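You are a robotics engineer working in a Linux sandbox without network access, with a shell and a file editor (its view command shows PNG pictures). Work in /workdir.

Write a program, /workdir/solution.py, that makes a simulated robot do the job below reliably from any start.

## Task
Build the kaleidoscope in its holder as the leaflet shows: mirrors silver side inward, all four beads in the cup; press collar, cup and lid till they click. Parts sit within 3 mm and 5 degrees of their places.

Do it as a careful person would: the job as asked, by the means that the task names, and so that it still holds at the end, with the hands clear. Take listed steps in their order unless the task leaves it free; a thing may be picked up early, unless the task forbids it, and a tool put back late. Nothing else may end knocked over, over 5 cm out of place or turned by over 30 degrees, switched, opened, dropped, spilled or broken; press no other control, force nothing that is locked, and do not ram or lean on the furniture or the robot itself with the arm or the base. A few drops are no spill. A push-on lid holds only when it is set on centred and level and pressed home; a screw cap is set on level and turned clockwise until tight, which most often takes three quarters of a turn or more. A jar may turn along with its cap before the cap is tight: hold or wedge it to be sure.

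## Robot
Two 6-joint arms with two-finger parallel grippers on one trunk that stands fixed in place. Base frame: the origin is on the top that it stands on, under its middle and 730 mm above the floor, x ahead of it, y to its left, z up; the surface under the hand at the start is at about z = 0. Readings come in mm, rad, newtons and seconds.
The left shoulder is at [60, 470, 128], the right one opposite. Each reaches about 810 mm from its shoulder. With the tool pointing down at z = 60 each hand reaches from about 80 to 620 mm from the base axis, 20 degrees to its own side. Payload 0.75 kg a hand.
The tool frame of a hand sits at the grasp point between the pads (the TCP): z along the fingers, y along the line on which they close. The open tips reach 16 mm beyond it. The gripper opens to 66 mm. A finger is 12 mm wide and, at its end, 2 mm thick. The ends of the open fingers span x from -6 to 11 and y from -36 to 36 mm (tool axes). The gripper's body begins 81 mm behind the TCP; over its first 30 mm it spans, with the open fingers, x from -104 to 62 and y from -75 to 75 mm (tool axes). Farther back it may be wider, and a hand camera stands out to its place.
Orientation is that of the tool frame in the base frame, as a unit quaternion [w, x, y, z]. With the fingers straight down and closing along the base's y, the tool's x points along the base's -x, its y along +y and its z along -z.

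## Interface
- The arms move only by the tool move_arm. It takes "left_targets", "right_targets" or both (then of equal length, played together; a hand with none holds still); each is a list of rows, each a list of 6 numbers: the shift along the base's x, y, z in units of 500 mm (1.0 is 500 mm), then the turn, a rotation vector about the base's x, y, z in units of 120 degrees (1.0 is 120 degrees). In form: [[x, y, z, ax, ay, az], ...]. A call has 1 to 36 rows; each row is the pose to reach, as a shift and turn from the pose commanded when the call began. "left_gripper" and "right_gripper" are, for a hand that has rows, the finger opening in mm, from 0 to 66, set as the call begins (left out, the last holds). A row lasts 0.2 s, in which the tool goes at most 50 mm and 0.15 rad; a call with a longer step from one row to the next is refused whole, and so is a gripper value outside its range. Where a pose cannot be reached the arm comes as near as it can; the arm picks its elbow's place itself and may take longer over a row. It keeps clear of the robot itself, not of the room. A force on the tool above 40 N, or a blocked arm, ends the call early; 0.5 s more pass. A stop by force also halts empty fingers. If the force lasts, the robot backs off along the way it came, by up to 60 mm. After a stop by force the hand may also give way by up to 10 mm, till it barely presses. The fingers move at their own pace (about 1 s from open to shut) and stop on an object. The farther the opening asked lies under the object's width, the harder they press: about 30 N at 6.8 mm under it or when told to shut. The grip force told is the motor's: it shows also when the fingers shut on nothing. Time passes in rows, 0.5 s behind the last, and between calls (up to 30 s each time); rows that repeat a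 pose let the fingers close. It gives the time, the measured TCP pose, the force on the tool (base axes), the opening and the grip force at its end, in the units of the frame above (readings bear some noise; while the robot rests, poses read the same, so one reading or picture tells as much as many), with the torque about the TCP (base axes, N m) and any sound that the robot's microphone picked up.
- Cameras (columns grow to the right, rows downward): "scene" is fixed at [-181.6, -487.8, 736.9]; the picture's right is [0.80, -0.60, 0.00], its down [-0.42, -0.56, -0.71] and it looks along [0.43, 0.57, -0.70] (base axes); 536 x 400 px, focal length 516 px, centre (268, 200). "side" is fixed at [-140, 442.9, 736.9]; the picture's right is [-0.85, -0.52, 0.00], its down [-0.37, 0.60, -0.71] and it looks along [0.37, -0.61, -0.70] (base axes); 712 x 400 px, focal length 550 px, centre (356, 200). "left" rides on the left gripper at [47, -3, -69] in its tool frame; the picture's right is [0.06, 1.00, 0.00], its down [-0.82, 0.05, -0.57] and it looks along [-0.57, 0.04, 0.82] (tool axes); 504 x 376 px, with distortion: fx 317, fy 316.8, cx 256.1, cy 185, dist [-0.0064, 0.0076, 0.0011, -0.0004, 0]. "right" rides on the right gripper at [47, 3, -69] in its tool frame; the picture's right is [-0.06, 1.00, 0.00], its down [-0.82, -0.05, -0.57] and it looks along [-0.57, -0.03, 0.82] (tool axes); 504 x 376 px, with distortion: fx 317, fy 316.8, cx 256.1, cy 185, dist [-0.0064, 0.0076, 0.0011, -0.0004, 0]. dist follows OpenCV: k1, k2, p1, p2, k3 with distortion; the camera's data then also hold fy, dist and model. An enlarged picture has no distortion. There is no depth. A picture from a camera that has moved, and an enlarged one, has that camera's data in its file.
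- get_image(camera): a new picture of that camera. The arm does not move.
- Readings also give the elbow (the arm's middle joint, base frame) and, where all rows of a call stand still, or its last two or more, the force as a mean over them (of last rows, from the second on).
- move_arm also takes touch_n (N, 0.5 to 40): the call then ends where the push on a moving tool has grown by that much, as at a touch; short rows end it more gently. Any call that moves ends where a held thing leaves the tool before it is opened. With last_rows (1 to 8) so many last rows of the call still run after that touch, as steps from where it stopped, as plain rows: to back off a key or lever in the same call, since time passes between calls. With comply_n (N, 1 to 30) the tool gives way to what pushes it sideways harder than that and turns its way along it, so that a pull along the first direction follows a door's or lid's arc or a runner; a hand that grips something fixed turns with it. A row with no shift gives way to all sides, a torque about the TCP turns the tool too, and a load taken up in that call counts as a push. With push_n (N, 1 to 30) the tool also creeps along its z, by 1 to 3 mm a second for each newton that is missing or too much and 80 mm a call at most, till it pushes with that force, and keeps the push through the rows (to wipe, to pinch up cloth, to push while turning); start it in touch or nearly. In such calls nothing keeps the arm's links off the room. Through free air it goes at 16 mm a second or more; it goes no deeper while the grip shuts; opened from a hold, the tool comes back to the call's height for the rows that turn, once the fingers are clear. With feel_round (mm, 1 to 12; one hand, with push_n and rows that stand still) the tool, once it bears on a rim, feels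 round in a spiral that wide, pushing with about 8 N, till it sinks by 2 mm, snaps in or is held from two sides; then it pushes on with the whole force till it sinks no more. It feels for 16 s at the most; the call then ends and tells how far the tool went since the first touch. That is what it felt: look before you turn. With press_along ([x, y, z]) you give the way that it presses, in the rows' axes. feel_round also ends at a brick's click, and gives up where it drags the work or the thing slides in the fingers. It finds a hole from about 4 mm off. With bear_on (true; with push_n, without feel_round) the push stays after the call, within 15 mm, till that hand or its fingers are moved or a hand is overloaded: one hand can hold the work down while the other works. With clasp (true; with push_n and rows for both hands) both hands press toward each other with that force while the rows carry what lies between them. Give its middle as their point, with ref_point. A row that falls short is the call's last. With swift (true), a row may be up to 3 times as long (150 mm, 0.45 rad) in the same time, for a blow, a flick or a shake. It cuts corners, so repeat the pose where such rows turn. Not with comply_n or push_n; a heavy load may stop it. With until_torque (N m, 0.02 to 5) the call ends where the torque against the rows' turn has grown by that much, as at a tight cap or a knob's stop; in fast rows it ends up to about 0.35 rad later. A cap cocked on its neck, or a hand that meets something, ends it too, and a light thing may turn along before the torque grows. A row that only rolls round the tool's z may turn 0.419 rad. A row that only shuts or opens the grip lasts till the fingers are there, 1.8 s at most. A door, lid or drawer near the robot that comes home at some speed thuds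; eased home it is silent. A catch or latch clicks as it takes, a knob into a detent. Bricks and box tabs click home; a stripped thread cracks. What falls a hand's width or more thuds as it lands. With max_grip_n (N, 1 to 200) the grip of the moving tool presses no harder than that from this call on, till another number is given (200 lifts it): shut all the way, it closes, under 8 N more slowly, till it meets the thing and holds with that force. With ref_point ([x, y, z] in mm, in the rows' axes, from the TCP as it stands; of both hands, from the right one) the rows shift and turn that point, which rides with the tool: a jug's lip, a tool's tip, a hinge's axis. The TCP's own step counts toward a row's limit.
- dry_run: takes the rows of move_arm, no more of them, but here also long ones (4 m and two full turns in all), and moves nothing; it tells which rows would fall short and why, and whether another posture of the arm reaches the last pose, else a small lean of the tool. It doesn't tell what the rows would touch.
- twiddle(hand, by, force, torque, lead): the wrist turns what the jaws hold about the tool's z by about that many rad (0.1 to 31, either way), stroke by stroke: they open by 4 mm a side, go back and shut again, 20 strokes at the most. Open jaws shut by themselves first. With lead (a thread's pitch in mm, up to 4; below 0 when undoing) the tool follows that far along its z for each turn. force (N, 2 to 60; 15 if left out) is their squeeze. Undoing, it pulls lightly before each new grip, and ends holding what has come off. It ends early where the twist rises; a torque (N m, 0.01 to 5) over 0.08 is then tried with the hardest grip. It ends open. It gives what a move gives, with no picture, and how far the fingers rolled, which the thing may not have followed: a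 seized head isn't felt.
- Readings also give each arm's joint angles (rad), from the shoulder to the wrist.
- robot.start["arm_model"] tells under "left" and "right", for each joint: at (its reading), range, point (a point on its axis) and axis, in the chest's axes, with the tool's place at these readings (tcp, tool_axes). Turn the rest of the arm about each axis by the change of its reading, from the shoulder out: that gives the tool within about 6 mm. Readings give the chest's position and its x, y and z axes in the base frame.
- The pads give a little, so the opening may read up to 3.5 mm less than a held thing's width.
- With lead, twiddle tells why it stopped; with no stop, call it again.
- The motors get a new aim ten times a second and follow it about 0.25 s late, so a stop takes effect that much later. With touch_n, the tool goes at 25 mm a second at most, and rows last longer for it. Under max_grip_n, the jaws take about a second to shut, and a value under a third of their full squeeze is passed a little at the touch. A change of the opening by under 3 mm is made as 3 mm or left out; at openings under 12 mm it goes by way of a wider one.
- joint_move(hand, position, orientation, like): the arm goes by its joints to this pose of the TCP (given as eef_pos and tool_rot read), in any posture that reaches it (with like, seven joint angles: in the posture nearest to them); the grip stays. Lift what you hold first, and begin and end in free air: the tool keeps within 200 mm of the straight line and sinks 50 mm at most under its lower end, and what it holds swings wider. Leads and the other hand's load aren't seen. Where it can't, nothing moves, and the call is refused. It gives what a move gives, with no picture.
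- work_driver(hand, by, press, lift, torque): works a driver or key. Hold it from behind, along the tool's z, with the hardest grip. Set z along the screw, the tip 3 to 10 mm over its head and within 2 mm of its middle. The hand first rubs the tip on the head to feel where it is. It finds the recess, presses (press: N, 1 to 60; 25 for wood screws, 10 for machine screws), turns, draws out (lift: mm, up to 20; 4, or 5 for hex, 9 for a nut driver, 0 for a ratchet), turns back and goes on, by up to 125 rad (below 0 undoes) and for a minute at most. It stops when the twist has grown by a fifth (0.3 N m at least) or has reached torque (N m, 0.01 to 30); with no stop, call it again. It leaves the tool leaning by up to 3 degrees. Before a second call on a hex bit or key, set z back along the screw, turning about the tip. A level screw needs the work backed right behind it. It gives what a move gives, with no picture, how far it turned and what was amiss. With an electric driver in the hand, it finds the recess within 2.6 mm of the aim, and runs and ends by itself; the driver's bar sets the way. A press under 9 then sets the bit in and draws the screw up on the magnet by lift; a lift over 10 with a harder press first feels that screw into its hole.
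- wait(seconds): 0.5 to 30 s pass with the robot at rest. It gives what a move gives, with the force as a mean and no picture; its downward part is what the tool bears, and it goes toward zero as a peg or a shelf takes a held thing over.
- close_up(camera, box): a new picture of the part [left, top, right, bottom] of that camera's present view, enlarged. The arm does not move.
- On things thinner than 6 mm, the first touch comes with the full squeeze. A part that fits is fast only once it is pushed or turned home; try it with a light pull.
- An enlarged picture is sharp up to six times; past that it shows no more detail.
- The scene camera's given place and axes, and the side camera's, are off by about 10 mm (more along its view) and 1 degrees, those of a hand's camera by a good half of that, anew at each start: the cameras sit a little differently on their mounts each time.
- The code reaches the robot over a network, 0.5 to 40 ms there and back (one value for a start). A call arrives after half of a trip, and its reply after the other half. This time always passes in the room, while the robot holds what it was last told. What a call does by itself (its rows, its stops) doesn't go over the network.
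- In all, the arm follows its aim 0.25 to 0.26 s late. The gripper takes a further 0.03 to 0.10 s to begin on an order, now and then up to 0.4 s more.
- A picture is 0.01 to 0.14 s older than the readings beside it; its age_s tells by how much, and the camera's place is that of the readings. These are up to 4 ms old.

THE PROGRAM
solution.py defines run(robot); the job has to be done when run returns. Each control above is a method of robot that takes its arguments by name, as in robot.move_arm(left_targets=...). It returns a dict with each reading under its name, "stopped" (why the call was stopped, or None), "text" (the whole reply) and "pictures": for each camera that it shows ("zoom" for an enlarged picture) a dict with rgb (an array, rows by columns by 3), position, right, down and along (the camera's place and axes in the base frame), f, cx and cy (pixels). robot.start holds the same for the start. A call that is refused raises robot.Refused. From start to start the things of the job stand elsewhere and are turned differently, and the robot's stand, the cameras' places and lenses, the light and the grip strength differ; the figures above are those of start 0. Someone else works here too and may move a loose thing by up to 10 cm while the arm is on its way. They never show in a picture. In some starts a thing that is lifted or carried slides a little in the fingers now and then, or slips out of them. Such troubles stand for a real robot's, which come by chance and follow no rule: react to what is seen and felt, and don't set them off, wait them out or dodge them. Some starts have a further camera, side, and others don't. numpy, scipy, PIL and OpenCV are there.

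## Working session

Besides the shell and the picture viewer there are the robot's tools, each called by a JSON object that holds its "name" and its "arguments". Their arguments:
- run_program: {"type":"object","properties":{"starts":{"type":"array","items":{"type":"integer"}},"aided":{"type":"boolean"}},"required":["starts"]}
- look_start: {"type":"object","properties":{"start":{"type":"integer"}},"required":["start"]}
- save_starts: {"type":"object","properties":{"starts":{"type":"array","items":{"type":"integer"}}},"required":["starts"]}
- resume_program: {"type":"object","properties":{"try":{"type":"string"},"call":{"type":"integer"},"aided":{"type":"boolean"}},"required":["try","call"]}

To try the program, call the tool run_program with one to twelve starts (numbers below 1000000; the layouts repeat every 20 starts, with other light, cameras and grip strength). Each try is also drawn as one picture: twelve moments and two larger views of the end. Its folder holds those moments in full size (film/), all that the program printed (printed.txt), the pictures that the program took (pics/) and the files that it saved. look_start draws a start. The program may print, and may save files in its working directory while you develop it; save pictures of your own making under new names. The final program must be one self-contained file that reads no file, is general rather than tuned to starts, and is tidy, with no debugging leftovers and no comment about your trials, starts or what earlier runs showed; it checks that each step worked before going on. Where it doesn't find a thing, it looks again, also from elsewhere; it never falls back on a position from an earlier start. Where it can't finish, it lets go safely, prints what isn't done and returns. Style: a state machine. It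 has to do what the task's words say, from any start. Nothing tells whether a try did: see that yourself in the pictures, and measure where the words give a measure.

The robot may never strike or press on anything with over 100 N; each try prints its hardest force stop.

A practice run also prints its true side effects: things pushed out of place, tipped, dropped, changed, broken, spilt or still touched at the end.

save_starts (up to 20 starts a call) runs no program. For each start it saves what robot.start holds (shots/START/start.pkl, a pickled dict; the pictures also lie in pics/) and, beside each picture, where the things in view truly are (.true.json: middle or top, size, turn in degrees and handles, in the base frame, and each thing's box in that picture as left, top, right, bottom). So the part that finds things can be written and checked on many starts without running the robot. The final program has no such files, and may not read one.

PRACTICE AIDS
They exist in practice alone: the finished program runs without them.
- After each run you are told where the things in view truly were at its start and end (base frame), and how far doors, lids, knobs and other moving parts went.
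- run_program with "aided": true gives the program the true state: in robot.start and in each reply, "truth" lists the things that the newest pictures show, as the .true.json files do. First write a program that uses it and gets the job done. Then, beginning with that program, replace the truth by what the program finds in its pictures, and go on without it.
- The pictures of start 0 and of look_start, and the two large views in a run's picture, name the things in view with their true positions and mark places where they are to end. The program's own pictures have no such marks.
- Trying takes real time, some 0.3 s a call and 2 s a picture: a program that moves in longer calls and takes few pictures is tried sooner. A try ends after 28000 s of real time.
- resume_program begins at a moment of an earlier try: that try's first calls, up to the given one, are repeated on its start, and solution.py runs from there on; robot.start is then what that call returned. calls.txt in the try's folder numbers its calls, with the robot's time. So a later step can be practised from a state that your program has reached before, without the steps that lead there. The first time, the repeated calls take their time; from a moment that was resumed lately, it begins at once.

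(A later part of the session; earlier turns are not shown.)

{"name": "run_program", "arguments": {"starts": [312,313,314,315,316,317,318,319,320,321,322,323]}}

```text
start 312: the program ran to its end; ended at 582 s after 458 calls; force stops 0; side effects: none; picture: runs/029_start312/film.png
truly, at the start (base frame, mm): mirror strip middle [213.0, 235.0, 63.0], turned -90.0 degrees; mirror strip middle [213.0, 175.0, 63.0], turned -90.0 degrees; mirror strip middle [213.0, 115.0, 63.0], turned -90.0 degrees; faceted bead middle [119.0, -20.0, 20.0], turned 37.0 degrees; faceted bead middle [173.0, -172.0, 20.0], turned 86.0 degrees; faceted bead middle [259.0, -56.0, 20.0], turned 26.0 degrees; faceted bead middle [26.0, -171.0, 8.0], turned -20.0 degrees; tube collar middle [111.0, 237.0, 30.0], turned -34.0 degrees; bead cup middle [183.0, -68.0, 27.0], turned 6.0 degrees; frosted lid middle [262.0, -119.0, 18.0], turned -80.0 degrees; kaleidoscope tube middle [183.0, 40.0, 58.0], turned -90.0 degrees; kaleidoscope leaflet middle [466.0, 48.0, 133.0], turned -75.0 degrees; kit board middle [163.0, 40.0, 19.0], turned -90.0 degrees; teal painting smock middle [399.0, -317.0, 24.0], its own corners (two of the hem, then the upper outer ends) [[412.0, -221.0, 5.0], [487.0, -403.0, 3.0], [423.0, -360.0, 8.0], [344.0, -323.0, 3.0]], the middle of its top edge [465.0, -293.0, 1.0], 20% lying open; yellow painted t-shirt middle [396.0, 409.0, 32.0], its own corners (two of the hem, then the upper outer ends) [[317.0, 405.0, 1.0], [389.0, 413.0, 1.0], [445.0, 311.0, 1.0], [341.0, 486.0, 1.0]], the middle of its top edge [480.0, 387.0, 5.0], 20% lying open
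truly, at the end (base frame, mm): mirror strip middle [177.0, 30.0, 67.0], turned 149.0 degrees; mirror strip middle [178.0, 51.0, 67.0], turned 29.0 degrees; mirror strip middle [195.0, 40.0, 67.0], turned -91.0 degrees; faceted bead middle [194.0, 40.0, 132.0], turned 10.0 degrees; faceted bead middle [182.0, 52.0, 132.0], turned -89.0 degrees; faceted bead middle [181.0, 28.0, 132.0], turned 13.0 degrees; faceted bead middle [170.0, 42.0, 132.0], turned 54.0 degrees; tube collar middle [183.0, 40.0, 112.0], turned -110.0 degrees; bead cup middle [183.0, 40.0, 135.0], turned 155.0 degrees; frosted lid middle [183.0, 40.0, 147.0], turned -5.0 degrees; yellow painted t-shirt middle [396.0, 409.0, 32.0], its own corners (two of the hem, then the upper outer ends) [[317.0, 405.0, 1.0], [389.0, 413.0, 1.0], [445.0, 311.0, 1.0], [341.0, 486.0, 1.0]], the middle of its top edge [480.0, 387.0, 5.0], 20% lying open; teal painting smock middle [399.0, -317.0, 24.0], its own corners (two of the hem, then the upper outer ends) [[412.0, -221.0, 5.0], [487.0, -403.0, 3.0], [423.0, -360.0, 8.0], [344.0, -323.0, 3.0]], the middle of its top edge [465.0, -293.0, 1.0], 20% lying open; kaleidoscope tube middle [183.0, 40.0, 58.0], turned -91.0 degrees; kaleidoscope leaflet middle [466.0, 48.0, 133.0], turned -75.0 degrees; kit board middle [163.0, 40.0, 19.0], turned -90.0 degrees
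The kaleidoscope is built.
built 10 1111111111 891s

start 313: the program ran to its end; ended at 684 s after 504 calls; force stops 0; side effects: none; picture: runs/029_start313/film.png
truly, at the start (base frame, mm): mirror strip middle [213.0, 235.0, 63.0], turned -90.0 degrees; mirror strip middle [213.0, 175.0, 63.0], turned -90.0 degrees; mirror strip middle [213.0, 115.0, 63.0], turned -90.0 degrees; faceted bead middle [17.0, 116.0, 8.0], turned -11.0 degrees; faceted bead middle [290.0, -117.0, 7.0], turned -31.0 degrees; faceted bead middle [132.0, 172.0, 20.0], turned -46.0 degrees; faceted bead middle [65.0, -174.0, 20.0], turned -138.0 degrees; tube collar middle [84.0, 238.0, 30.0], turned -119.0 degrees; bead cup middle [208.0, -55.0, 27.0], turned 90.0 degrees; frosted lid middle [208.0, -143.0, 18.0], turned 90.0 degrees; kaleidoscope tube middle [183.0, 40.0, 58.0], turned -90.0 degrees; kaleidoscope leaflet middle [513.0, 37.0, 133.0], turned -92.0 degrees; kit board middle [163.0, 40.0, 19.0], turned -90.0 degrees; teal painting smock middle [399.0, -317.0, 24.0], its own corners (two of the hem, then the upper outer ends) [[412.0, -221.0, 5.0], [487.0, -403.0, 3.0], [424.0, -360.0, 8.0], [344.0, -323.0, 3.0]], the middle of its top edge [465.0, -293.0, 1.0], 20% lying open; yellow painted t-shirt middle [396.0, 409.0, 32.0], its own corners (two of the hem, then the upper outer ends) [[317.0, 405.0, 1.0], [389.0, 413.0, 1.0], [445.0, 311.0, 1.0], [341.0, 486.0, 1.0]], the middle of its top edge [480.0, 387.0, 5.0], 20% lying open
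truly, at the end (base frame, mm): mirror strip middle [178.0, 30.0, 67.0], turned 150.0 degrees; mirror strip middle [178.0, 50.0, 67.0], turned 30.0 degrees; mirror strip middle [195.0, 40.0, 67.0], turned -90.0 degrees; faceted bead middle [191.0, 32.0, 132.0], turned -177.0 degrees; faceted bead middle [175.0, 30.0, 132.0], turned 53.0 degrees; faceted bead middle [193.0, 48.0, 132.0], turned -112.0 degrees; faceted bead middle [175.0, 48.0, 133.0], turned 15.0 degrees; tube collar middle [183.0, 40.0, 112.0], turned 110.0 degrees; bead cup middle [183.0, 40.0, 135.0], turned 0.0 degrees; frosted lid middle [183.0, 40.0, 147.0], turned 165.0 degrees; yellow painted t-shirt middle [396.0, 409.0, 32.0], its own corners (two of the hem, then the upper outer ends) [[317.0, 405.0, 1.0], [389.0, 413.0, 1.0], [445.0, 311.0, 1.0], [341.0, 486.0, 1.0]], the middle of its top edge [480.0, 387.0, 5.0], 20% lying open; teal painting smock middle [399.0, -317.0, 24.0], its own corners (two of the hem, then the upper outer ends) [[412.0, -221.0, 5.0], [487.0, -403.0, 3.0], [424.0, -360.0, 8.0], [344.0, -323.0, 3.0]], the middle of its top edge [465.0, -293.0, 1.0], 20% lying open; kaleidoscope tube middle [183.0, 40.0, 58.0], turned -90.0 degrees; kit board middle [163.0, 40.0, 19.0], turned -90.0 degrees
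The kaleidoscope is built.
built 10 1112111111 982s look_around:collar

start 314: the program ran to its end; ended at 594 s after 436 calls; force stops 0; side effects: none; picture: runs/029_start314/film.png
truly, at the start (base frame, mm): mirror strip middle [213.0, 235.0, 63.0], turned -90.0 degrees; mirror strip middle [213.0, 175.0, 63.0], turned -90.0 degrees; mirror strip middle [213.0, 115.0, 63.0], turned -90.0 degrees; faceted bead middle [97.0, 110.0, 20.0], turned -102.0 degrees; faceted bead middle [81.0, -82.0, 20.0], turned 113.0 degrees; faceted bead middle [103.0, -159.0, 20.0], turned -163.0 degrees; faceted bead middle [281.0, -41.0, 7.0], turned 142.0 degrees; tube collar middle [273.0, 251.0, 26.0], turned -18.0 degrees; bead cup middle [208.0, -55.0, 27.0], turned 90.0 degrees; frosted lid middle [219.0, -132.0, 18.0], turned -103.0 degrees; yellow painted t-shirt middle [396.0, 409.0, 32.0], its own corners (two of the hem, then the upper outer ends) [[317.0, 405.0, 1.0], [389.0, 413.0, 1.0], [445.0, 311.0, 1.0], [341.0, 486.0, 1.0]], the middle of its top edge [480.0, 387.0, 5.0], 20% lying open; kaleidoscope leaflet middle [452.0, 64.0, 133.0], turned -98.0 degrees; kaleidoscope tube middle [183.0, 40.0, 58.0], turned -90.0 degrees; teal painting smock middle [399.0, -317.0, 24.0], its own corners (two of the hem, then the upper outer ends) [[412.0, -221.0, 5.0], [487.0, -403.0, 3.0], [424.0, -360.0, 8.0], [344.0, -323.0, 3.0]], the middle of its top edge [465.0, -293.0, 1.0], 20% lying open; kit board middle [163.0, 40.0, 19.0], turned -90.0 degrees
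truly, at the end (base frame, mm): mirror strip middle [178.0, 31.0, 67.0], turned 150.0 degrees; mirror strip middle [177.0, 51.0, 67.0], turned 30.0 degrees; mirror strip middle [195.0, 40.0, 67.0], turned -90.0 degrees; faceted bead middle [195.0, 39.0, 132.0], turned 167.0 degrees; faceted bead middle [173.0, 38.0, 132.0], turned -174.0 degrees; faceted bead middle [184.0, 50.0, 132.0], turned 21.0 degrees; faceted bead middle [185.0, 26.0, 132.0], turned -22.0 degrees; tube collar middle [183.0, 40.0, 112.0], turned -94.0 degrees; bead cup middle [183.0, 40.0, 135.0], turned 30.0 degrees; frosted lid middle [183.0, 40.0, 147.0], turned 108.0 degrees; yellow painted t-shirt middle [396.0, 409.0, 32.0], its own corners (two of the hem, then the upper outer ends) [[317.0, 405.0, 1.0], [389.0, 413.0, 1.0], [445.0, 311.0, 1.0], [341.0, 486.0, 1.0]], the middle of its top edge [480.0, 387.0, 5.0], 20% lying open; teal painting smock middle [399.0, -317.0, 24.0], its own corners (two of the hem, then the upper outer ends) [[412.0, -221.0, 5.0], [487.0, -403.0, 3.0], [424.0, -360.0, 8.0], [344.0, -323.0, 3.0]], the middle of its top edge [465.0, -293.0, 1.0], 20% lying open; kaleidoscope leaflet middle [452.0, 64.0, 133.0], turned -98.0 degrees; kaleidoscope tube middle [183.0, 40.0, 58.0], turned -90.0 degrees; kit board middle [163.0, 40.0, 19.0], turned -90.0 degrees
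The kaleidoscope is built.
built 10 1121111111 889s slid:lid[-1.  0.  7.]

start 315: the program ran to its end; ended at 550 s after 426 calls; force stops 0; side effects: none; picture: runs/029_start315/film.png
truly, at the start (base frame, mm): mirror strip middle [213.0, 235.0, 63.0], turned -90.0 degrees; mirror strip middle [213.0, 175.0, 63.0], turned -90.0 degrees; mirror strip middle [213.0, 115.0, 63.0], turned -90.0 degrees; faceted bead middle [107.0, 25.0, 20.0], turned 15.0 degrees; faceted bead middle [102.0, 156.0, 20.0], turned -99.0 degrees; faceted bead middle [176.0, 176.0, 20.0], turned 8.0 degrees; faceted bead middle [98.0, -124.0, 20.0], turned -17.0 degrees; tube collar middle [87.0, 251.0, 30.0], turned 174.0 degrees; bead cup middle [181.0, -182.0, 27.0], turned -100.0 degrees; frosted lid middle [270.0, -154.0, 16.0], turned 52.0 degrees; kaleidoscope leaflet middle [493.0, 40.0, 133.0], turned -91.0 degrees; kaleidoscope tube middle [183.0, 40.0, 58.0], turned -90.0 degrees; yellow painted t-shirt middle [396.0, 409.0, 32.0], its own corners (two of the hem, then the upper outer ends) [[317.0, 405.0, 1.0], [389.0, 413.0, 1.0], [445.0, 311.0, 1.0], [341.0, 486.0, 1.0]], the middle of its top edge [480.0, 387.0, 5.0], 20% lying open; kit board middle [163.0, 40.0, 19.0], turned -90.0 degrees; teal painting smock middle [399.0, -317.0, 24.0], its own corners (two of the hem, then the upper outer ends) [[412.0, -221.0, 5.0], [487.0, -403.0, 3.0], [424.0, -360.0, 8.0], [344.0, -323.0, 3.0]], the middle of its top edge [465.0, -293.0, 1.0], 20% lying open
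truly, at the end (base frame, mm): mirror strip middle [177.0, 31.0, 67.0], turned 149.0 degrees; mirror strip middle [177.0, 50.0, 67.0], turned 29.0 degrees; mirror strip middle [194.0, 40.0, 67.0], turned -91.0 degrees; faceted bead middle [194.0, 39.0, 132.0], turned 30.0 degrees; faceted bead middle [185.0, 26.0, 132.0], turned 174.0 degrees; faceted bead middle [185.0, 51.0, 132.0], turned -60.0 degrees; faceted bead middle [171.0, 41.0, 133.0], turned 12.0 degrees; tube collar middle [183.0, 40.0, 112.0], turned 100.0 degrees; bead cup middle [183.0, 40.0, 135.0], turned -27.0 degrees; frosted lid middle [183.0, 40.0, 147.0], turned 96.0 degrees; yellow painted t-shirt middle [396.0, 409.0, 32.0], its own corners (two of the hem, then the upper outer ends) [[317.0, 405.0, 1.0], [389.0, 413.0, 1.0], [445.0, 311.0, 1.0], [341.0, 486.0, 1.0]], the middle of its top edge [480.0, 387.0, 5.0], 20% lying open; teal painting smock middle [399.0, -317.0, 24.0], its own corners (two of the hem, then the upper outer ends) [[412.0, -221.0, 5.0], [487.0, -403.0, 3.0], [424.0, -360.0, 8.0], [344.0, -323.0, 3.0]], the middle of its top edge [465.0, -293.0, 1.0], 20% lying open; kaleidoscope tube middle [183.0, 40.0, 58.0], turned -91.0 degrees; kit board middle [163.0, 40.0, 19.0], turned -90.0 degrees; kaleidoscope leaflet middle [493.0, 40.0, 133.0], turned -91.0 degrees
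The kaleidoscope is built.
built 10 1111111111 853s

start 316: the program ran to its end; ended at 617 s after 438 calls; force stops 0; side effects: none; picture: runs/029_start316/film.png
truly, at the start (base frame, mm): mirror strip middle [213.0, 235.0, 63.0], turned -90.0 degrees; mirror strip middle [213.0, 175.0, 63.0], turned -90.0 degrees; mirror strip middle [213.0, 115.0, 63.0], turned -90.0 degrees; faceted bead middle [133.0, 90.0, 20.0], turned 48.0 degrees; faceted bead middle [256.0, 52.0, 20.0], turned 152.0 degrees; faceted bead middle [162.0, -169.0, 20.0], turned -144.0 degrees; faceted bead middle [104.0, -135.0, 20.0], turned -152.0 degrees; tube collar middle [142.0, 188.0, 30.0], turned 72.0 degrees; bead cup middle [274.0, -8.0, 24.0], turned 2.0 degrees; frosted lid middle [269.0, -114.0, 16.0], turned -121.0 degrees; kaleidoscope tube middle [183.0, 40.0, 58.0], turned -90.0 degrees; kit board middle [163.0, 40.0, 19.0], turned -90.0 degrees; kaleidoscope leaflet middle [521.0, 24.0, 133.0], turned -87.0 degrees; yellow painted t-shirt middle [396.0, 409.0, 32.0], its own corners (two of the hem, then the upper outer ends) [[317.0, 405.0, 1.0], [389.0, 413.0, 1.0], [445.0, 311.0, 1.0], [341.0, 486.0, 1.0]], the middle of its top edge [480.0, 387.0, 5.0], 20% lying open; teal painting smock middle [399.0, -317.0, 24.0], its own corners (two of the hem, then the upper outer ends) [[412.0, -221.0, 5.0], [487.0, -403.0, 3.0], [424.0, -360.0, 8.0], [344.0, -323.0, 3.0]], the middle of its top edge [465.0, -293.0, 1.0], 20% lying open
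truly, at the end (base frame, mm): mirror strip middle [177.0, 30.0, 67.0], turned 151.0 degrees; mirror strip middle [177.0, 50.0, 67.0], turned 31.0 degrees; mirror strip middle [195.0, 41.0, 67.0], turned -89.0 degrees; faceted bead middle [193.0, 39.0, 132.0], turned 1.0 degrees; faceted bead middle [182.0, 55.0, 132.0], turned 81.0 degrees; faceted bead middle [180.0, 29.0, 132.0], turned -72.0 degrees; faceted bead middle [171.0, 41.0, 132.0], turned -110.0 degrees; tube collar middle [183.0, 41.0, 112.0], turned -1.0 degrees; bead cup middle [183.0, 41.0, 135.0], turned 79.0 degrees; frosted lid middle [183.0, 41.0, 147.0], turned 0.0 degrees; yellow painted t-shirt middle [396.0, 409.0, 32.0], its own corners (two of the hem, then the upper outer ends) [[317.0, 405.0, 1.0], [389.0, 413.0, 1.0], [445.0, 311.0, 1.0], [341.0, 486.0, 1.0]], the middle of its top edge [480.0, 387.0, 5.0], 20% lying open; teal painting smock middle [399.0, -317.0, 24.0], its own corners (two of the hem, then the upper outer ends) [[412.0, -221.0, 5.0], [487.0, -403.0, 3.0], [424.0, -360.0, 8.0], [344.0, -323.0, 3.0]], the middle of its top edge [465.0, -293.0, 1.0], 20% lying open; kaleidoscope tube middle [183.0, 41.0, 58.0], turned -89.0 degrees; kit board middle [163.0, 40.0, 19.0], turned -90.0 degrees
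The kaleidoscope is built.
built 10 1111111111 895s slid:mirror[0. 0. 4.]

start 317: the program ran to its end; ended at 581 s after 433 calls; force stops 0; side effects: none; picture: runs/029_start317/film.png
truly, at the start (base frame, mm): mirror strip middle [213.0, 235.0, 63.0], turned -90.0 degrees; mirror strip middle [213.0, 175.0, 63.0], turned -90.0 degrees; mirror strip middle [213.0, 115.0, 63.0], turned -90.0 degrees; faceted bead middle [103.0, 130.0, 20.0], turned -175.0 degrees; faceted bead middle [279.0, -146.0, 7.0], turned -91.0 degrees; faceted bead middle [161.0, 147.0, 20.0], turned -143.0 degrees; faceted bead middle [70.0, -178.0, 20.0], turned -45.0 degrees; tube collar middle [80.0, 222.0, 30.0], turned -116.0 degrees; bead cup middle [274.0, 127.0, 24.0], turned 23.0 degrees; frosted lid middle [167.0, -157.0, 18.0], turned -30.0 degrees; kaleidoscope tube middle [183.0, 40.0, 58.0], turned -90.0 degrees; yellow painted t-shirt middle [396.0, 409.0, 32.0], its own corners (two of the hem, then the upper outer ends) [[317.0, 405.0, 1.0], [389.0, 413.0, 1.0], [445.0, 311.0, 1.0], [341.0, 486.0, 1.0]], the middle of its top edge [480.0, 387.0, 5.0], 20% lying open; kaleidoscope leaflet middle [493.0, 27.0, 133.0], turned -88.0 degrees; kit board middle [163.0, 40.0, 19.0], turned -90.0 degrees; teal painting smock middle [399.0, -317.0, 24.0], its own corners (two of the hem, then the upper outer ends) [[412.0, -221.0, 5.0], [487.0, -403.0, 3.0], [424.0, -360.0, 8.0], [344.0, -323.0, 3.0]], the middle of its top edge [465.0, -293.0, 1.0], 20% lying open
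truly, at the end (base frame, mm): mirror strip middle [177.0, 30.0, 67.0], turned 150.0 degrees; mirror strip middle [178.0, 50.0, 67.0], turned 30.0 degrees; mirror strip middle [195.0, 40.0, 67.0], turned -90.0 degrees; faceted bead middle [195.0, 40.0, 132.0], turned 116.0 degrees; faceted bead middle [183.0, 50.0, 132.0], turned 161.0 degrees; faceted bead middle [170.0, 38.0, 133.0], turned 80.0 degrees; faceted bead middle [184.0, 28.0, 132.0], turned 24.0 degrees; tube collar middle [183.0, 40.0, 112.0], turned 33.0 degrees; bead cup middle [183.0, 40.0, 135.0], turned -97.0 degrees; frosted lid middle [183.0, 40.0, 147.0], turned -165.0 degrees; yellow painted t-shirt middle [396.0, 409.0, 32.0], its own corners (two of the hem, then the upper outer ends) [[317.0, 405.0, 1.0], [389.0, 413.0, 1.0], [445.0, 311.0, 1.0], [341.0, 486.0, 1.0]], the middle of its top edge [480.0, 387.0, 5.0], 20% lying open; teal painting smock middle [399.0, -317.0, 24.0], its own corners (two of the hem, then the upper outer ends) [[412.0, -221.0, 5.0], [487.0, -403.0, 3.0], [424.0, -360.0, 8.0], [344.0, -323.0, 3.0]], the middle of its top edge [465.0, -293.0, 1.0], 20% lying open; kaleidoscope tube middle [183.0, 40.0, 58.0], turned -90.0 degrees; kit board middle [163.0, 40.0, 19.0], turned -90.0 degrees
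The kaleidoscope is built.
built 10 1111111111 869s

start 318: the program ran to its end; ended at 632 s after 496 calls; force stops 0; side effects: none; picture: runs/029_start318/film.png
truly, at the start (base frame, mm): mirror strip middle [213.0, 235.0, 63.0], turned -90.0 degrees; mirror strip middle [213.0, 175.0, 63.0], turned -90.0 degrees; mirror strip middle [213.0, 115.0, 63.0], turned -90.0 degrees; faceted bead middle [81.0, 115.0, 20.0], turned -11.0 degrees; faceted bead middle [169.0, 115.0, 20.0], turned -67.0 degrees; faceted bead middle [88.0, 155.0, 20.0], turned 92.0 degrees; faceted bead middle [92.0, -87.0, 20.0], turned -23.0 degrees; tube collar middle [150.0, 214.0, 30.0], turned -140.0 degrees; bead cup middle [188.0, -42.0, 27.0], turned -85.0 degrees; frosted lid middle [242.0, -135.0, 18.0], turned 16.0 degrees; kaleidoscope leaflet middle [439.0, 15.0, 133.0], turned -92.0 degrees; kaleidoscope tube middle [183.0, 40.0, 58.0], turned -90.0 degrees; yellow painted t-shirt middle [396.0, 409.0, 32.0], its own corners (two of the hem, then the upper outer ends) [[317.0, 405.0, 1.0], [389.0, 413.0, 1.0], [445.0, 311.0, 1.0], [341.0, 486.0, 1.0]], the middle of its top edge [480.0, 387.0, 5.0], 20% lying open; kit board middle [163.0, 40.0, 19.0], turned -90.0 degrees; teal painting smock middle [399.0, -317.0, 24.0], its own corners (two of the hem, then the upper outer ends) [[412.0, -221.0, 5.0], [487.0, -403.0, 3.0], [424.0, -360.0, 8.0], [344.0, -323.0, 3.0]], the middle of its top edge [465.0, -293.0, 1.0], 20% lying open
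truly, at the end (base frame, mm): mirror strip middle [177.0, 31.0, 67.0], turned 150.0 degrees; mirror strip middle [177.0, 50.0, 67.0], turned 30.0 degrees; mirror strip middle [195.0, 40.0, 67.0], turned -90.0 degrees; faceted bead middle [193.0, 37.0, 132.0], turned -157.0 degrees; faceted bead middle [185.0, 52.0, 132.0], turned 92.0 degrees; faceted bead middle [178.0, 32.0, 132.0], turned 25.0 degrees; faceted bead middle [171.0, 46.0, 132.0], turned 55.0 degrees; tube collar middle [183.0, 40.0, 112.0], turned 146.0 degrees; bead cup middle [183.0, 40.0, 135.0], turned -146.0 degrees; frosted lid middle [183.0, 40.0, 147.0], turned -178.0 degrees; yellow painted t-shirt middle [396.0, 409.0, 32.0], its own corners (two of the hem, then the upper outer ends) [[317.0, 405.0, 1.0], [389.0, 413.0, 1.0], [445.0, 311.0, 1.0], [341.0, 486.0, 1.0]], the middle of its top edge [480.0, 387.0, 5.0], 20% lying open; teal painting smock middle [399.0, -317.0, 24.0], its own corners (two of the hem, then the upper outer ends) [[412.0, -221.0, 5.0], [487.0, -403.0, 3.0], [424.0, -360.0, 8.0], [344.0, -323.0, 3.0]], the middle of its top edge [465.0, -293.0, 1.0], 20% lying open; kaleidoscope tube middle [183.0, 40.0, 58.0], turned -90.0 degrees; kit board middle [163.0, 40.0, 19.0], turned -90.0 degrees; kaleidoscope leaflet middle [439.0, 15.0, 133.0], turned -92.0 degrees
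The kaleidoscope is built.
built 10 1211111111 936s

start 319: the program ran to its end; ended at 592 s after 450 calls; force stops 0; side effects: none; picture: runs/029_start319/film.png
truly, at the start (base frame, mm): mirror strip middle [213.0, 235.0, 63.0], turned -90.0 degrees; mirror strip middle [213.0, 175.0, 63.0], turned -90.0 degrees; mirror strip middle [213.0, 115.0, 63.0], turned -90.0 degrees; faceted bead middle [53.0, 130.0, 8.0], turned 131.0 degrees; faceted bead middle [79.0, -78.0, 20.0], turned -175.0 degrees; faceted bead middle [166.0, 118.0, 20.0], turned -79.0 degrees; faceted bead middle [251.0, 51.0, 20.0], turned -149.0 degrees; tube collar middle [117.0, 236.0, 30.0], turned -149.0 degrees; bead cup middle [273.0, 115.0, 24.0], turned -165.0 degrees; frosted lid middle [232.0, -184.0, 18.0], turned -98.0 degrees; yellow painted t-shirt middle [396.0, 409.0, 32.0], its own corners (two of the hem, then the upper outer ends) [[317.0, 405.0, 1.0], [389.0, 413.0, 1.0], [445.0, 311.0, 1.0], [341.0, 486.0, 1.0]], the middle of its top edge [480.0, 387.0, 5.0], 20% lying open; teal painting smock middle [399.0, -317.0, 24.0], its own corners (two of the hem, then the upper outer ends) [[412.0, -221.0, 5.0], [487.0, -403.0, 3.0], [423.0, -360.0, 8.0], [344.0, -323.0, 3.0]], the middle of its top edge [465.0, -293.0, 1.0], 20% lying open; kaleidoscope tube middle [183.0, 40.0, 58.0], turned -90.0 degrees; kaleidoscope leaflet middle [478.0, 40.0, 133.0], turned -91.0 degrees; kit board middle [163.0, 40.0, 19.0], turned -90.0 degrees
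truly, at the end (base frame, mm): mirror strip middle [177.0, 30.0, 67.0], turned 150.0 degrees; mirror strip middle [178.0, 50.0, 67.0], turned 30.0 degrees; mirror strip middle [195.0, 40.0, 67.0], turned -90.0 degrees; faceted bead middle [192.0, 31.0, 132.0], turned -132.0 degrees; faceted bead middle [174.0, 35.0, 132.0], turned -149.0 degrees; faceted bead middle [176.0, 52.0, 132.0], turned 176.0 degrees; faceted bead middle [195.0, 47.0, 133.0], turned -1.0 degrees; tube collar middle [183.0, 40.0, 112.0], turned 137.0 degrees; bead cup middle [183.0, 40.0, 135.0], turned 74.0 degrees; frosted lid middle [183.0, 40.0, 147.0], turned -21.0 degrees; yellow painted t-shirt middle [396.0, 409.0, 32.0], its own corners (two of the hem, then the upper outer ends) [[317.0, 405.0, 1.0], [389.0, 413.0, 1.0], [445.0, 311.0, 1.0], [341.0, 486.0, 1.0]], the middle of its top edge [480.0, 387.0, 5.0], 20% lying open; teal painting smock middle [399.0, -317.0, 24.0], its own corners (two of the hem, then the upper outer ends) [[412.0, -221.0, 5.0], [487.0, -403.0, 3.0], [423.0, -360.0, 8.0], [344.0, -323.0, 3.0]], the middle of its top edge [465.0, -293.0, 1.0], 20% lying open; kaleidoscope tube middle [183.0, 40.0, 58.0], turned -90.0 degrees; kit board middle [163.0, 40.0, 19.0], turned -90.0 degrees; kaleidoscope leaflet middle [478.0, 40.0, 133.0], turned -91.0 degrees
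The kaleidoscope is built.
built 10 2111111111 872s

start 320: the program ran to its end; ended at 681 s after 479 calls; force stops 0; side effects: none; picture: runs/029_start320/film.png
truly, at the start (base frame, mm): mirror strip middle [213.0, 185.0, 63.0], turned -90.0 degrees; mirror strip middle [213.0, 125.0, 63.0], turned -90.0 degrees; mirror strip middle [213.0, 65.0, 63.0], turned -90.0 degrees; faceted bead middle [128.0, -31.0, 20.0], turned -48.0 degrees; faceted bead middle [258.0, -59.0, 20.0], turned -7.0 degrees; faceted bead middle [88.0, -155.0, 20.0], turned 77.0 degrees; faceted bead middle [163.0, -249.0, 8.0], turned 132.0 degrees; tube collar middle [280.0, 82.0, 26.0], turned -156.0 degrees; bead cup middle [204.0, -131.0, 27.0], turned -166.0 degrees; frosted lid middle [240.0, -237.0, 16.0], turned -55.0 degrees; kaleidoscope leaflet middle [475.0, -20.0, 133.0], turned -94.0 degrees; kaleidoscope tube middle [183.0, -10.0, 58.0], turned -90.0 degrees; kit board middle [163.0, -10.0, 19.0], turned -90.0 degrees; teal painting smock middle [399.0, -367.0, 24.0], its own corners (two of the hem, then the upper outer ends) [[412.0, -271.0, 5.0], [487.0, -453.0, 3.0], [424.0, -410.0, 8.0], [344.0, -373.0, 3.0]], the middle of its top edge [465.0, -343.0, 1.0], 20% lying open; yellow painted t-shirt middle [396.0, 359.0, 32.0], its own corners (two of the hem, then the upper outer ends) [[317.0, 355.0, 1.0], [389.0, 363.0, 1.0], [445.0, 261.0, 1.0], [341.0, 436.0, 1.0]], the middle of its top edge [480.0, 337.0, 5.0], 20% lying open
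truly, at the end (base frame, mm): mirror strip middle [177.0, -19.0, 67.0], turned 151.0 degrees; mirror strip middle [177.0, 0.0, 67.0], turned 31.0 degrees; mirror strip middle [194.0, -9.0, 67.0], turned -89.0 degrees; faceted bead middle [196.0, -6.0, 132.0], turned -27.0 degrees; faceted bead middle [172.0, -14.0, 132.0], turned 144.0 degrees; faceted bead middle [184.0, 4.0, 132.0], turned 133.0 degrees; faceted bead middle [186.0, -21.0, 132.0], turned -25.0 degrees; tube collar middle [183.0, -9.0, 112.0], turned -50.0 degrees; bead cup middle [183.0, -9.0, 135.0], turned -89.0 degrees; frosted lid middle [183.0, -9.0, 147.0], turned 23.0 degrees; yellow painted t-shirt middle [396.0, 359.0, 32.0], its own corners (two of the hem, then the upper outer ends) [[317.0, 355.0, 1.0], [389.0, 363.0, 1.0], [445.0, 261.0, 1.0], [341.0, 436.0, 1.0]], the middle of its top edge [480.0, 337.0, 5.0], 20% lying open; teal painting smock middle [399.0, -367.0, 24.0], its own corners (two of the hem, then the upper outer ends) [[412.0, -271.0, 5.0], [487.0, -453.0, 3.0], [424.0, -410.0, 8.0], [344.0, -373.0, 3.0]], the middle of its top edge [465.0, -343.0, 1.0], 20% lying open; kaleidoscope tube middle [183.0, -9.0, 58.0], turned -89.0 degrees
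The kaleidoscope is built.
built 10 1112111111 1002s look_around:collar dry slid:lid[-3. -0. -1.]

start 321: the program ran to its end; ended at 664 s after 493 calls; force stops 0; side effects: none; picture: runs/029_start321/film.png
truly, at the start (base frame, mm): mirror strip middle [213.0, 235.0, 63.0], turned -90.0 degrees; mirror strip middle [213.0, 175.0, 63.0], turned -90.0 degrees; mirror strip middle [213.0, 115.0, 63.0], turned -90.0 degrees; faceted bead middle [109.0, 92.0, 20.0], turned -43.0 degrees; faceted bead middle [299.0, 20.0, 8.0], turned -112.0 degrees; faceted bead middle [160.0, -142.0, 20.0], turned 132.0 degrees; faceted bead middle [99.0, -62.0, 20.0], turned 87.0 degrees; tube collar middle [97.0, 249.0, 30.0], turned 144.0 degrees; bead cup middle [208.0, -55.0, 27.0], turned 90.0 degrees; frosted lid middle [227.0, -155.0, 18.0], turned 28.0 degrees; kaleidoscope leaflet middle [443.0, 43.0, 133.0], turned -96.0 degrees; kaleidoscope tube middle [183.0, 40.0, 58.0], turned -90.0 degrees; kit board middle [163.0, 40.0, 19.0], turned -90.0 degrees; yellow painted t-shirt middle [396.0, 409.0, 32.0], its own corners (two of the hem, then the upper outer ends) [[317.0, 405.0, 1.0], [389.0, 413.0, 1.0], [445.0, 311.0, 1.0], [341.0, 486.0, 1.0]], the middle of its top edge [480.0, 387.0, 5.0], 20% lying open; teal painting smock middle [399.0, -317.0, 24.0], its own corners (two of the hem, then the upper outer ends) [[412.0, -221.0, 5.0], [487.0, -403.0, 3.0], [424.0, -360.0, 8.0], [344.0, -323.0, 3.0]], the middle of its top edge [465.0, -293.0, 1.0], 20% lying open
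truly, at the end (base frame, mm): mirror strip middle [177.0, 31.0, 67.0], turned 147.0 degrees; mirror strip middle [177.0, 51.0, 67.0], turned 27.0 degrees; mirror strip middle [194.0, 39.0, 67.0], turned -93.0 degrees; faceted bead middle [192.0, 37.0, 132.0], turned 51.0 degrees; faceted bead middle [178.0, 30.0, 132.0], turned -46.0 degrees; faceted bead middle [185.0, 52.0, 132.0], turned 4.0 degrees; faceted bead middle [171.0, 44.0, 132.0], turned -46.0 degrees; tube collar middle [183.0, 40.0, 112.0], turned 67.0 degrees; bead cup middle [183.0, 40.0, 135.0], turned 27.0 degrees; frosted lid middle [183.0, 40.0, 147.0], turned -122.0 degrees; yellow painted t-shirt middle [396.0, 409.0, 32.0], its own corners (two of the hem, then the upper outer ends) [[317.0, 405.0, 1.0], [389.0, 413.0, 1.0], [445.0, 311.0, 1.0], [341.0, 486.0, 1.0]], the middle of its top edge [480.0, 387.0, 5.0], 20% lying open; teal painting smock middle [399.0, -317.0, 24.0], its own corners (two of the hem, then the upper outer ends) [[412.0, -221.0, 5.0], [487.0, -403.0, 3.0], [424.0, -360.0, 8.0], [344.0, -323.0, 3.0]], the middle of its top edge [465.0, -293.0, 1.0], 20% lying open; kaleidoscope tube middle [183.0, 40.0, 58.0], turned -93.0 degrees; kaleidoscope leaflet middle [443.0, 43.0, 133.0], turned -96.0 degrees; kit board middle [163.0, 40.0, 19.0], turned -90.0 degrees
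The kaleidoscope is built.
built 10 1111111111 1018s

start 322: the program ran to its end; ended at 612 s after 468 calls; force stops 0; side effects: none; picture: runs/029_start322/film.png
truly, at the start (base frame, mm): mirror strip middle [213.0, 235.0, 63.0], turned -90.0 degrees; mirror strip middle [213.0, 175.0, 63.0], turned -90.0 degrees; mirror strip middle [213.0, 115.0, 63.0], turned -90.0 degrees; faceted bead middle [136.0, -55.0, 20.0], turned -2.0 degrees; faceted bead middle [211.0, -53.0, 20.0], turned -63.0 degrees; faceted bead middle [260.0, -159.0, 20.0], turned 56.0 degrees; faceted bead middle [249.0, 12.0, 20.0], turned 96.0 degrees; tube collar middle [151.0, 279.0, 28.0], turned -137.0 degrees; bead cup middle [78.0, 181.0, 27.0], turned 43.0 degrees; frosted lid middle [208.0, -143.0, 18.0], turned 90.0 degrees; yellow painted t-shirt middle [396.0, 409.0, 32.0], its own corners (two of the hem, then the upper outer ends) [[317.0, 405.0, 1.0], [389.0, 413.0, 1.0], [445.0, 311.0, 1.0], [341.0, 486.0, 1.0]], the middle of its top edge [480.0, 387.0, 5.0], 20% lying open; teal painting smock middle [399.0, -317.0, 24.0], its own corners (two of the hem, then the upper outer ends) [[412.0, -221.0, 5.0], [487.0, -403.0, 3.0], [423.0, -360.0, 8.0], [344.0, -323.0, 3.0]], the middle of its top edge [465.0, -293.0, 1.0], 20% lying open; kaleidoscope leaflet middle [434.0, 50.0, 133.0], turned -101.0 degrees; kaleidoscope tube middle [183.0, 40.0, 58.0], turned -90.0 degrees; kit board middle [163.0, 40.0, 19.0], turned -90.0 degrees
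truly, at the end (base frame, mm): mirror strip middle [177.0, 30.0, 67.0], turned 148.0 degrees; mirror strip middle [178.0, 50.0, 67.0], turned 28.0 degrees; mirror strip middle [195.0, 40.0, 67.0], turned -92.0 degrees; faceted bead middle [194.0, 43.0, 132.0], turned 57.0 degrees; faceted bead middle [186.0, 29.0, 132.0], turned -117.0 degrees; faceted bead middle [174.0, 38.0, 132.0], turned -43.0 degrees; faceted bead middle [182.0, 53.0, 133.0], turned 33.0 degrees; tube collar middle [183.0, 40.0, 112.0], turned 146.0 degrees; bead cup middle [183.0, 40.0, 135.0], turned -32.0 degrees; frosted lid middle [183.0, 40.0, 147.0], turned -75.0 degrees; yellow painted t-shirt middle [396.0, 409.0, 32.0], its own corners (two of the hem, then the upper outer ends) [[317.0, 405.0, 1.0], [389.0, 413.0, 1.0], [445.0, 311.0, 1.0], [341.0, 486.0, 1.0]], the middle of its top edge [480.0, 387.0, 5.0], 20% lying open; teal painting smock middle [399.0, -317.0, 24.0], its own corners (two of the hem, then the upper outer ends) [[412.0, -221.0, 5.0], [487.0, -403.0, 3.0], [423.0, -360.0, 8.0], [344.0, -323.0, 3.0]], the middle of its top edge [465.0, -293.0, 1.0], 20% lying open; kaleidoscope leaflet middle [434.0, 50.0, 133.0], turned -101.0 degrees; kaleidoscope tube middle [183.0, 40.0, 58.0], turned -92.0 degrees; kit board middle [163.0, 40.0, 19.0], turned -90.0 degrees
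The kaleidoscope is built.
built 10 1111111112 906s

start 323: the program ran to its end; ended at 648 s after 511 calls; force stops 0; side effects: none; picture: runs/029_start323/film.png
truly, at the start (base frame, mm): mirror strip middle [213.0, 235.0, 63.0], turned -90.0 degrees; mirror strip middle [213.0, 175.0, 63.0], turned -90.0 degrees; mirror strip middle [213.0, 115.0, 63.0], turned -90.0 degrees; faceted bead middle [133.0, 110.0, 20.0], turned 32.0 degrees; faceted bead middle [251.0, 118.0, 20.0], turned -22.0 degrees; faceted bead middle [180.0, 105.0, 20.0], turned -38.0 degrees; faceted bead middle [133.0, -89.0, 20.0], turned 101.0 degrees; tube collar middle [99.0, 269.0, 30.0], turned 79.0 degrees; bead cup middle [252.0, -58.0, 27.0], turned 114.0 degrees; frosted lid middle [188.0, -181.0, 18.0], turned 172.0 degrees; yellow painted t-shirt middle [396.0, 409.0, 32.0], its own corners (two of the hem, then the upper outer ends) [[317.0, 405.0, 1.0], [389.0, 413.0, 1.0], [445.0, 311.0, 1.0], [341.0, 486.0, 1.0]], the middle of its top edge [480.0, 387.0, 5.0], 20% lying open; kaleidoscope leaflet middle [490.0, 4.0, 133.0], turned -89.0 degrees; kaleidoscope tube middle [183.0, 40.0, 58.0], turned -90.0 degrees; teal painting smock middle [399.0, -317.0, 24.0], its own corners (two of the hem, then the upper outer ends) [[412.0, -221.0, 5.0], [487.0, -403.0, 3.0], [423.0, -360.0, 8.0], [344.0, -323.0, 3.0]], the middle of its top edge [465.0, -293.0, 1.0], 20% lying open; kit board middle [163.0, 40.0, 19.0], turned -90.0 degrees
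truly, at the end (base frame, mm): mirror strip middle [178.0, 30.0, 67.0], turned 150.0 degrees; mirror strip middle [178.0, 50.0, 67.0], turned 30.0 degrees; mirror strip middle [195.0, 40.0, 67.0], turned -90.0 degrees; faceted bead middle [193.0, 42.0, 132.0], turned 151.0 degrees; faceted bead middle [179.0, 50.0, 132.0], turned -108.0 degrees; faceted bead middle [172.0, 31.0, 132.0], turned -68.0 degrees; faceted bead middle [187.0, 26.0, 132.0], turned -179.0 degrees; tube collar middle [183.0, 40.0, 112.0], turned 2.0 degrees; bead cup middle [183.0, 40.0, 135.0], turned 121.0 degrees; frosted lid middle [183.0, 40.0, 147.0], turned -113.0 degrees; yellow painted t-shirt middle [396.0, 409.0, 32.0], its own corners (two of the hem, then the upper outer ends) [[317.0, 405.0, 1.0], [389.0, 413.0, 1.0], [445.0, 311.0, 1.0], [341.0, 486.0, 1.0]], the middle of its top edge [480.0, 387.0, 5.0], 20% lying open; teal painting smock middle [399.0, -317.0, 24.0], its own corners (two of the hem, then the upper outer ends) [[412.0, -221.0, 5.0], [487.0, -403.0, 3.0], [423.0, -360.0, 8.0], [344.0, -323.0, 3.0]], the middle of its top edge [465.0, -293.0, 1.0], 20% lying open; kaleidoscope tube middle [183.0, 40.0, 58.0], turned -90.0 degrees; kit board middle [163.0, 40.0, 19.0], turned -90.0 degrees
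The kaleidoscope is built.
built 10 1212111111 953s
```

```bash
cd /workdir && ls runs | tail -3 && grep -h "seated mirror\|^insert\|^aim" runs/029_start321/log.txt | cut -c1-140 | head -20; for d in runs/02[89]_*; do echo $d $(grep -c "" $d/log.txt) "clicks:" $(grep -h '^\. !' $d/log.txt | cut -c4-60 | sed 's/None F.*//' | sort | uniq -c | tr '\n' ';') ; done
```

```text
029_start321
029_start322
029_start323
aim mirror 1 left t=84 n=31
insert mirror 1 left t=103 n=49
. seated mirror 1 [11.83 -0.64 16.46] z[-0.13 -0.15] yaw -1.8  
aim mirror 2 left t=151 n=82
insert mirror 2 left t=160 n=89
. seated mirror 2 [-6.08 10.52 15.72] z[-0.1 -0.06] yaw 120.5  
aim mirror 3 left t=206 n=115
insert mirror 3 left t=220 n=128
. seated mirror 3 [ -5.48 -10.48 16.46] z[ 0.48 -0.22] yaw -120.5  
aim collar left t=268 n=153
insert collar left t=284 n=168
aim cup right t=336 n=198
insert cup right t=353 n=215
aim red bead left t=415 n=244
aim green bead left t=463 n=277
aim orange bead right t=520 n=306
aim purple bead right t=579 n=344
aim lid right t=631 n=377
insert lid right t=641 n=387
runs/028_start300 499 clicks: 3 snap ;
runs/028_start301 473 clicks: 3 snap ;
runs/028_start302 496 clicks: 3 snap ;
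runs/028_start303 478 clicks: 3 snap ;
runs/028_start304 499 clicks: 3 snap ;
runs/028_start305 476 clicks: 3 snap ;
runs/028_start306 496 clicks: 3 snap ;
runs/028_start307 510 clicks: 3 snap ;
runs/028_start308 468 clicks: 3 snap ;
runs/028_start309 511 clicks: 3 snap ;
runs/028_start310 466 clicks: 3 snap ;
runs/028_start311 477 clicks: 3 snap ;
runs/029_start312 467 clicks: 3 snap ;
runs/029_start313 509 clicks: 3 snap ;
runs/029_start314 483 clicks: 3 snap ;
runs/029_start315 474 clicks: 3 snap ;
runs/029_start316 466 clicks: 3 snap ;
runs/029_start317 468 clicks: 3 snap ;
runs/029_start318 491 clicks: 3 snap ;
runs/029_start319 480 clicks: 3 snap ;
runs/029_start320 509 clicks: 3 snap ;
runs/029_start321 474 clicks: 3 snap ;
runs/029_start322 478 clicks: 3 snap ;
runs/029_start323 499 clicks: 3 snap ;
```

```bash
cd /workdir && grep -n "^choose lid\|^approach lid" runs/029_start322/log.txt | head -3; awk '/^approach lid/{f=1} f' runs/029_start322/log.txt | cut -c1-150 | head -90
```

```text
419:approach lid right t=544 n=331
477:choose lid right t=608 n=371
approach lid right t=544 n=331
. grip 66.0 -> 65.9 0.2
. line [ 26.1 -180.2 84.3] err [ 1.5 0.1 -1.4] [ 0.1 -0.2 -0.1] F [0. 2. 4.]
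. learn v78 (197, 0.96) [ 0.3 -0.1 -0.3] [ 0.1 -0.1 0. ]
. again lid [ 25.42 -183.91 11.69] z[-0.04 -0.11] yaw -0.0 
. line [ 25.3 -184.3 38.1] err [1.1 0.9 0.6] [-0.1 -0.1 -0.3] F [1. 0. 4.]
. learn v79 (139, 0.99) [ 0.2 0.5 -0.2] [-0. 0. -0.]
. again lid [ 25.53 -183.65 11.47] z[-0.15 -0.51] yaw -0.0 
take lid right t=555 n=335
. line [ 25.4 -184.2 28.9] err [0.3 0.9 0.6] [ 0. -0. 0.1] F [1. 1. 4.]
. settle 1 [ 0.2 0.8 15.1] -> [-0.1 -0.1 14.2]
. line [ 25.5 -184.1 16.4] err [ 0.2 0.6 -0.7] [0.2 0.1 0. ] F [0. 2. 3.]
. line [ 25.7 -183.5 14.4] err [-0.3 -0.5 -0.9] [-0.2 0.1 -0.1] F [0. 0. 3.]
. grip 0 -> 55.4 32.8
. line [ 25.8 -184. 28.3] err [-0.6 -0.7 -1.5] [-0.2 0. 0. ] F [-0. -1. -6.]
carry_over lid right t=562 n=341
. line [ 25.3 -184.6 193. ] err [-0.5 -0.3 -1.7] [0.1 0.1 0.3] F [-1. 1. -5.]
. learn v80 (193, 0.98) [0.1 0.4 0.3] [-0. 0.1 0.1]
. held [-0.52 0.03 2.06] z[5.81 0.02] yaw -100.1 
. line [ -0.1 0.3 166.1] err [ 0.3 1.3 -1.6] [-0.4 -0.2 0. ] F [ 5. 17. 2.]
aim lid right t=572 n=345
. learn v81 (178, 0.95) [-0.2 -0.1 0.2] [ 0. -0.1 -0. ]
. held [-0.62 -0.03 2.02] z[5.98 0.32] yaw -100.1 
. settle 1 [0. 1.1 4.6] -> [-0.4 0.1 4. ]
. line [ -0. 0.4 160.1] err [-0.7 0.5 -1.9] [-0.1 0.2 -0.1] F [ 4. 18. 4.]
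. settle 1 [-0.7 0.5 -1.9] -> [ 0.4 -0. -2.4]
. learn v82 (182, 0.95) [ 0.1 -0.1 0. ] [-0. 0. 0.]
. held [-0.66 -0.05 2.09] z[6.11 0.41] yaw -100.1 
. line [ -0. 0.4 156.2] err [ 1.5 -0. 0.2] [ 0.2 -0.1 0.1] F [ 5. 18. 4.]
. settle 6 [1.5 0. 0.2] -> [-0.4 0.3 2.4]
insert lid right t=582 n=355
. line [ -0. 0.4 145.2] err [0.3 0.3 4.4] [ 0.3 -0. 0. ] F [ 3. 10. 3.]
. line [ 0.3 0.7 166.2] err [-1.3 -0.7 -0.6] [-0.1 0.3 -0. ] F [ -3. -12. -5.]
aim lid right t=585 n=357
. learn v83 (187, 0.95) [-0. -0.1 0. ] [ 0. -0. -0.]
. held [-0.64 -0.05 2.06] z[6.1 0.4] yaw -100.0 
. settle 1 [-1. -0.5 5.4] -> [-0.5 0.4 7. ]
. line [ -0. 0.4 160.1] err [ 1.2 -0.1 1.7] [ 0.2 -0.2 0. ] F [-0. 0. 3.]
. settle 1 [ 1.2 -0.1 1.7] -> [0.3 0.2 1.5]
. learn v84 (181, 0.93) [-0. -0.1 -0. ] [-0. -0. -0.]
. held [-0.65 -0.04 2.08] z[6.1 0.34] yaw -100.0 
. line [ -0. 0.4 156.1] err [-0.1 -0.3 -1.1] [-0. -0.1 -0.3] F [1. 6. 4.]
insert lid right t=590 n=361
. line [ -0. 0.4 145.1] err [0.2 0.5 1.1] [ 0.2 -0. -0. ] F [1. 6. 6.]
press lid right t=591 n=362
. ! snap None F [ 2. 8. 12.] w 55.4
. push 9 F [ 2. 8. 12.] tip [ 0.49 1.16 144.6 ] z[-0.13 6.82] yaw 94.7 w 55.4
release lid right t=594 n=364
. grip 66.0 -> 65.9 0.0
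. line [ -0. 0.4 141.1] err [ 0.4 -1.2 1.7] [-0. -0.1 0.2] F [-1. -4. 0.]
. line [ -0. 0.4 149.1] err [-1.1 -0.5 0.5] [-0. 0.3 0.2] F [ -4. -14. -4.]
. learn v85 (230, 0.95) [-0.1 -0. 0. ] [-0. -0. 0.]
. free? True
check lid right t=599 n=367
. line [ -1.2 -0.1 193. ] err [-0.4 -1.3 -0.3] [-0. -0.1 -0.2] F [ -4. -16. -6.]
. grip 66.0 -> 65.9 0.0
. learn v86 (213, 0.93) [-0. 0. 0.1] [-0. 0. 0.]
. seated lid [ 0.67 0.58 141.11] z[ 0.1 -0.64] yaw -0.0  
choose lid right t=608 n=371
finish right t=608 n=371
```

```bash
cd /workdir && grep -n -B14 -A6 "the held t" runs/012_start200/log.txt | cut -c1-260 | head -50; grep -n -i "held\|left the" runs/012_start200/calls.txt | head; for d in runs/028_start303 runs/029_start314 runs/029_start316 runs/029_start320 runs/023_start200; do echo $d; grep -h "^\. held\|^carry_over\|^aim" $d/log.txt | awk '/^carry_over/{printf "\n%s %s: ",$2,$3} /^\. held/{s=$0; sub(/^\. held /,"",s); sub(/ z.*/,"",s); printf "%s ", s}' | grep -v bead | cut -c1-150; done
```

```text
160-. learn v28 (244, 0.68) [-0.6 0.4 -1.3] [-0.2 0.4 0.1]
161-. again collar [91.47 92.73 7.87] z[17.18 0.39] yaw -0.0 | true [97. 92. 26.] yaw -156.0 tilt 17 est-true [-0.1 0.9 -1. ]
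162-. line [107. 93.1 55.9] err [ 0.4 -1.5 1.2] [-0.2 0. 0.1] F [ 2. -2. 4.]
163-. learn v29 (154, 0.71) [-0.5 -0.7 -0.6] [ 0.1 0.1 -0.1]
164-. again collar [90.75 92.42 7.38] z[17.34 0.25] yaw -0.0 | true [97. 92. 26.] yaw -156.0 tilt 17 est-true [-0.8 0.5 -1.5]
165-take collar left t=238 n=153
166-. line [103.6 92.6 46.8] err [ 0.6 0.7 -0. ] [-0.1 -0.2 0.2] F [ 1. -2. 4.]
167-. settle 1 [ 7.9 0.8 22.8] -> [ 7.6 0.7 22.7]
168-. line [97. 92.5 25.8] err [ 0.9 -1.6 1.4] [-0.2 -0.4 -0.1] F [ 2. -2. 4.]
169-. settle 1 [ 1.5 -1.6 3.3] -> [ 0.5 -0.1 2.9]
170-. line [96. 92.4 24. ] err [0.5 0.6 0.8] [0.2 0.2 0. ] F [-0. -0. 4.]
171-. grip 0 -> 54.9 31.2
172-. line [100.8 93. 39.1] err [-0.2 2. -2.6] [0.5 0.3 0.1] F [-1. -1. -6.]
173-carry_over collar left t=246 n=160
174:. ! None stopped in row 5 (left hand): the held thing left the tool; the commanded pose is now the measured one F [-2. 2. -2.] w 0.0
175-recover collar left t=248 n=161
176-. line [100.4 94.4 168.3] err [ 0.7 -0.7 2.8] [-0.1 -0.1 0.2] F [-3. 4. -5.]
177-carry_over collar left t=250 n=163
178-. learn v30 (194, 0.82) [-0.7 -0.2 -0.3] [-0. -0.1 0.1]
179-. held None | true [122. 44. 29.] tilt 90;
180-look_around collar left t=250 n=163
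runs/028_start303

mirror 1: [ 0.98 0. 83.61] [ 1.33 0.29 87.15] [ 0.99 0.33 87.09] 
mirror 2: [ 0.46 0. 85.4 ] [ 0.59 0.52 85.84] [ 0.72 0.27 85.49] 
mirror 3: [-0.14 0. 84.27] [-0.53 0.52 88.91] [-0.67 0.37 88.79] 
collar left: [-0.38 0.06 17.15] [-0.25 0.04 17.11] [-0.26 0.06 17.12] 
cup right: [-1.42 0.09 15.55] [-0.66 -0.03 19.26] [-0.62 -0.05 19.3 ] 
lid right: [0.65 0.06 1.81] [0.63 0.06 1.95] [0.6 0.07 1.98] 
runs/029_start314

mirror 1: [-0.43 0. 84.82] [ 0.04 0.51 84.17] [-0.32 0.48 84.5 ] 
mirror 2: [ 0.74 0. 83.24] [ 1.28 0.13 83.41] [ 1.24 0.2 83.46] 
mirror 3: [ 0.59 0. 84.52] [-1.98 -0.01 86.5 ] [-1.93 0.31 86.47] [-1.57 0.52 85.94] [-1.94 0.33 86.35] 
collar left: [-0.46 0.09 16.04] [-0.47 0.06 16.08] [-0.49 0.07 16.12] 
cup right: [-2.82 -0.08 14.86] [-2.54 -0.21 14.6 ] [-2.67 -0.09 14.69] 
lid right: [-0.71 -0.08 3.6 ] [-1. -0.19 3.76] [-1.58 0.01 10.38] 
runs/029_start316

mirror 1: [-1.09 0. 83.93] [-0.76 0.44 88.36] [-1.16 0.35 88.57] 
mirror 2: [-0.28 0. 84.94] [ 0.78 0.46 84.34] [ 0.63 0.29 84.39] 
mirror 3: [-0.07 0. 84.07] [-0. 0.21 85.69] [ 0.12 0.39 85.68] 
collar left: [-0.39 -0.07 15.88] [-0.3 -0.12 15.84] [-0.36 -0.12 15.91] 
cup right: [-3.73 -0.03 15.78] [-1.53 0.05 16.17] [-1.49 -0.07 16.44] 
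lid right: [-0.69 0.01 2.87] [-0.81 0. 3.03] [-0.82 -0.02 3.03] 
runs/029_start320

mirror 1: [ 0.14 0. 84.72] [-0.27 0.67 84.44] [-0.34 0.64 84.55] 
mirror 2: [ 1.5 0. 85.56] [ 2.1 0.09 85.04] [ 1.87 0.27 85.27] 
mirror 3: [ 1.23 0. 85. ] [-0.66 0.04 85.76] [-0.93 0.05 85.82] 
collar left: [ 0.21 0.09 16.99] [ 0.4 0.04 16.9 ] [ 0.38 0.08 16.92] 
cup right: [ 0.35 -0.02 14.02] [ 0.35 0.02 13.97] [ 0.25 0.04 14.08] 
lid right: [-1.65 -0.32 2.44] [-1.81 -0.35 2.94] [-1.79 -0.38 2.88] 
runs/023_start200

mirror 1: [-3.28 0. 83.67] [-2.87 0.49 83.84] [-3.09 0.38 84.01] 
mirror 2: [-0.95 0. 85.55] [-0.71 0.42 85.77] [-0.6 0.29 85.62] 
mirror 3: [ 0.23 0. 85.51] [-4.63 0.71 90.84] [-0.97 0.36 85.38] 
collar left: [-3.38 -0.13 17.31] [-3.4 -0.15 17.33] [-3.36 -0.14 17.35] 
cup right: [-1.08 -0.11 14.02] [-0.65 -0.09 20.61] [-0.67 -0.09 20.61] 
lid right: [ 0.39 -0.21 2.02] [ 0.33 -0.25 2.18] [ 0.29 -0.24 2.24] 
```

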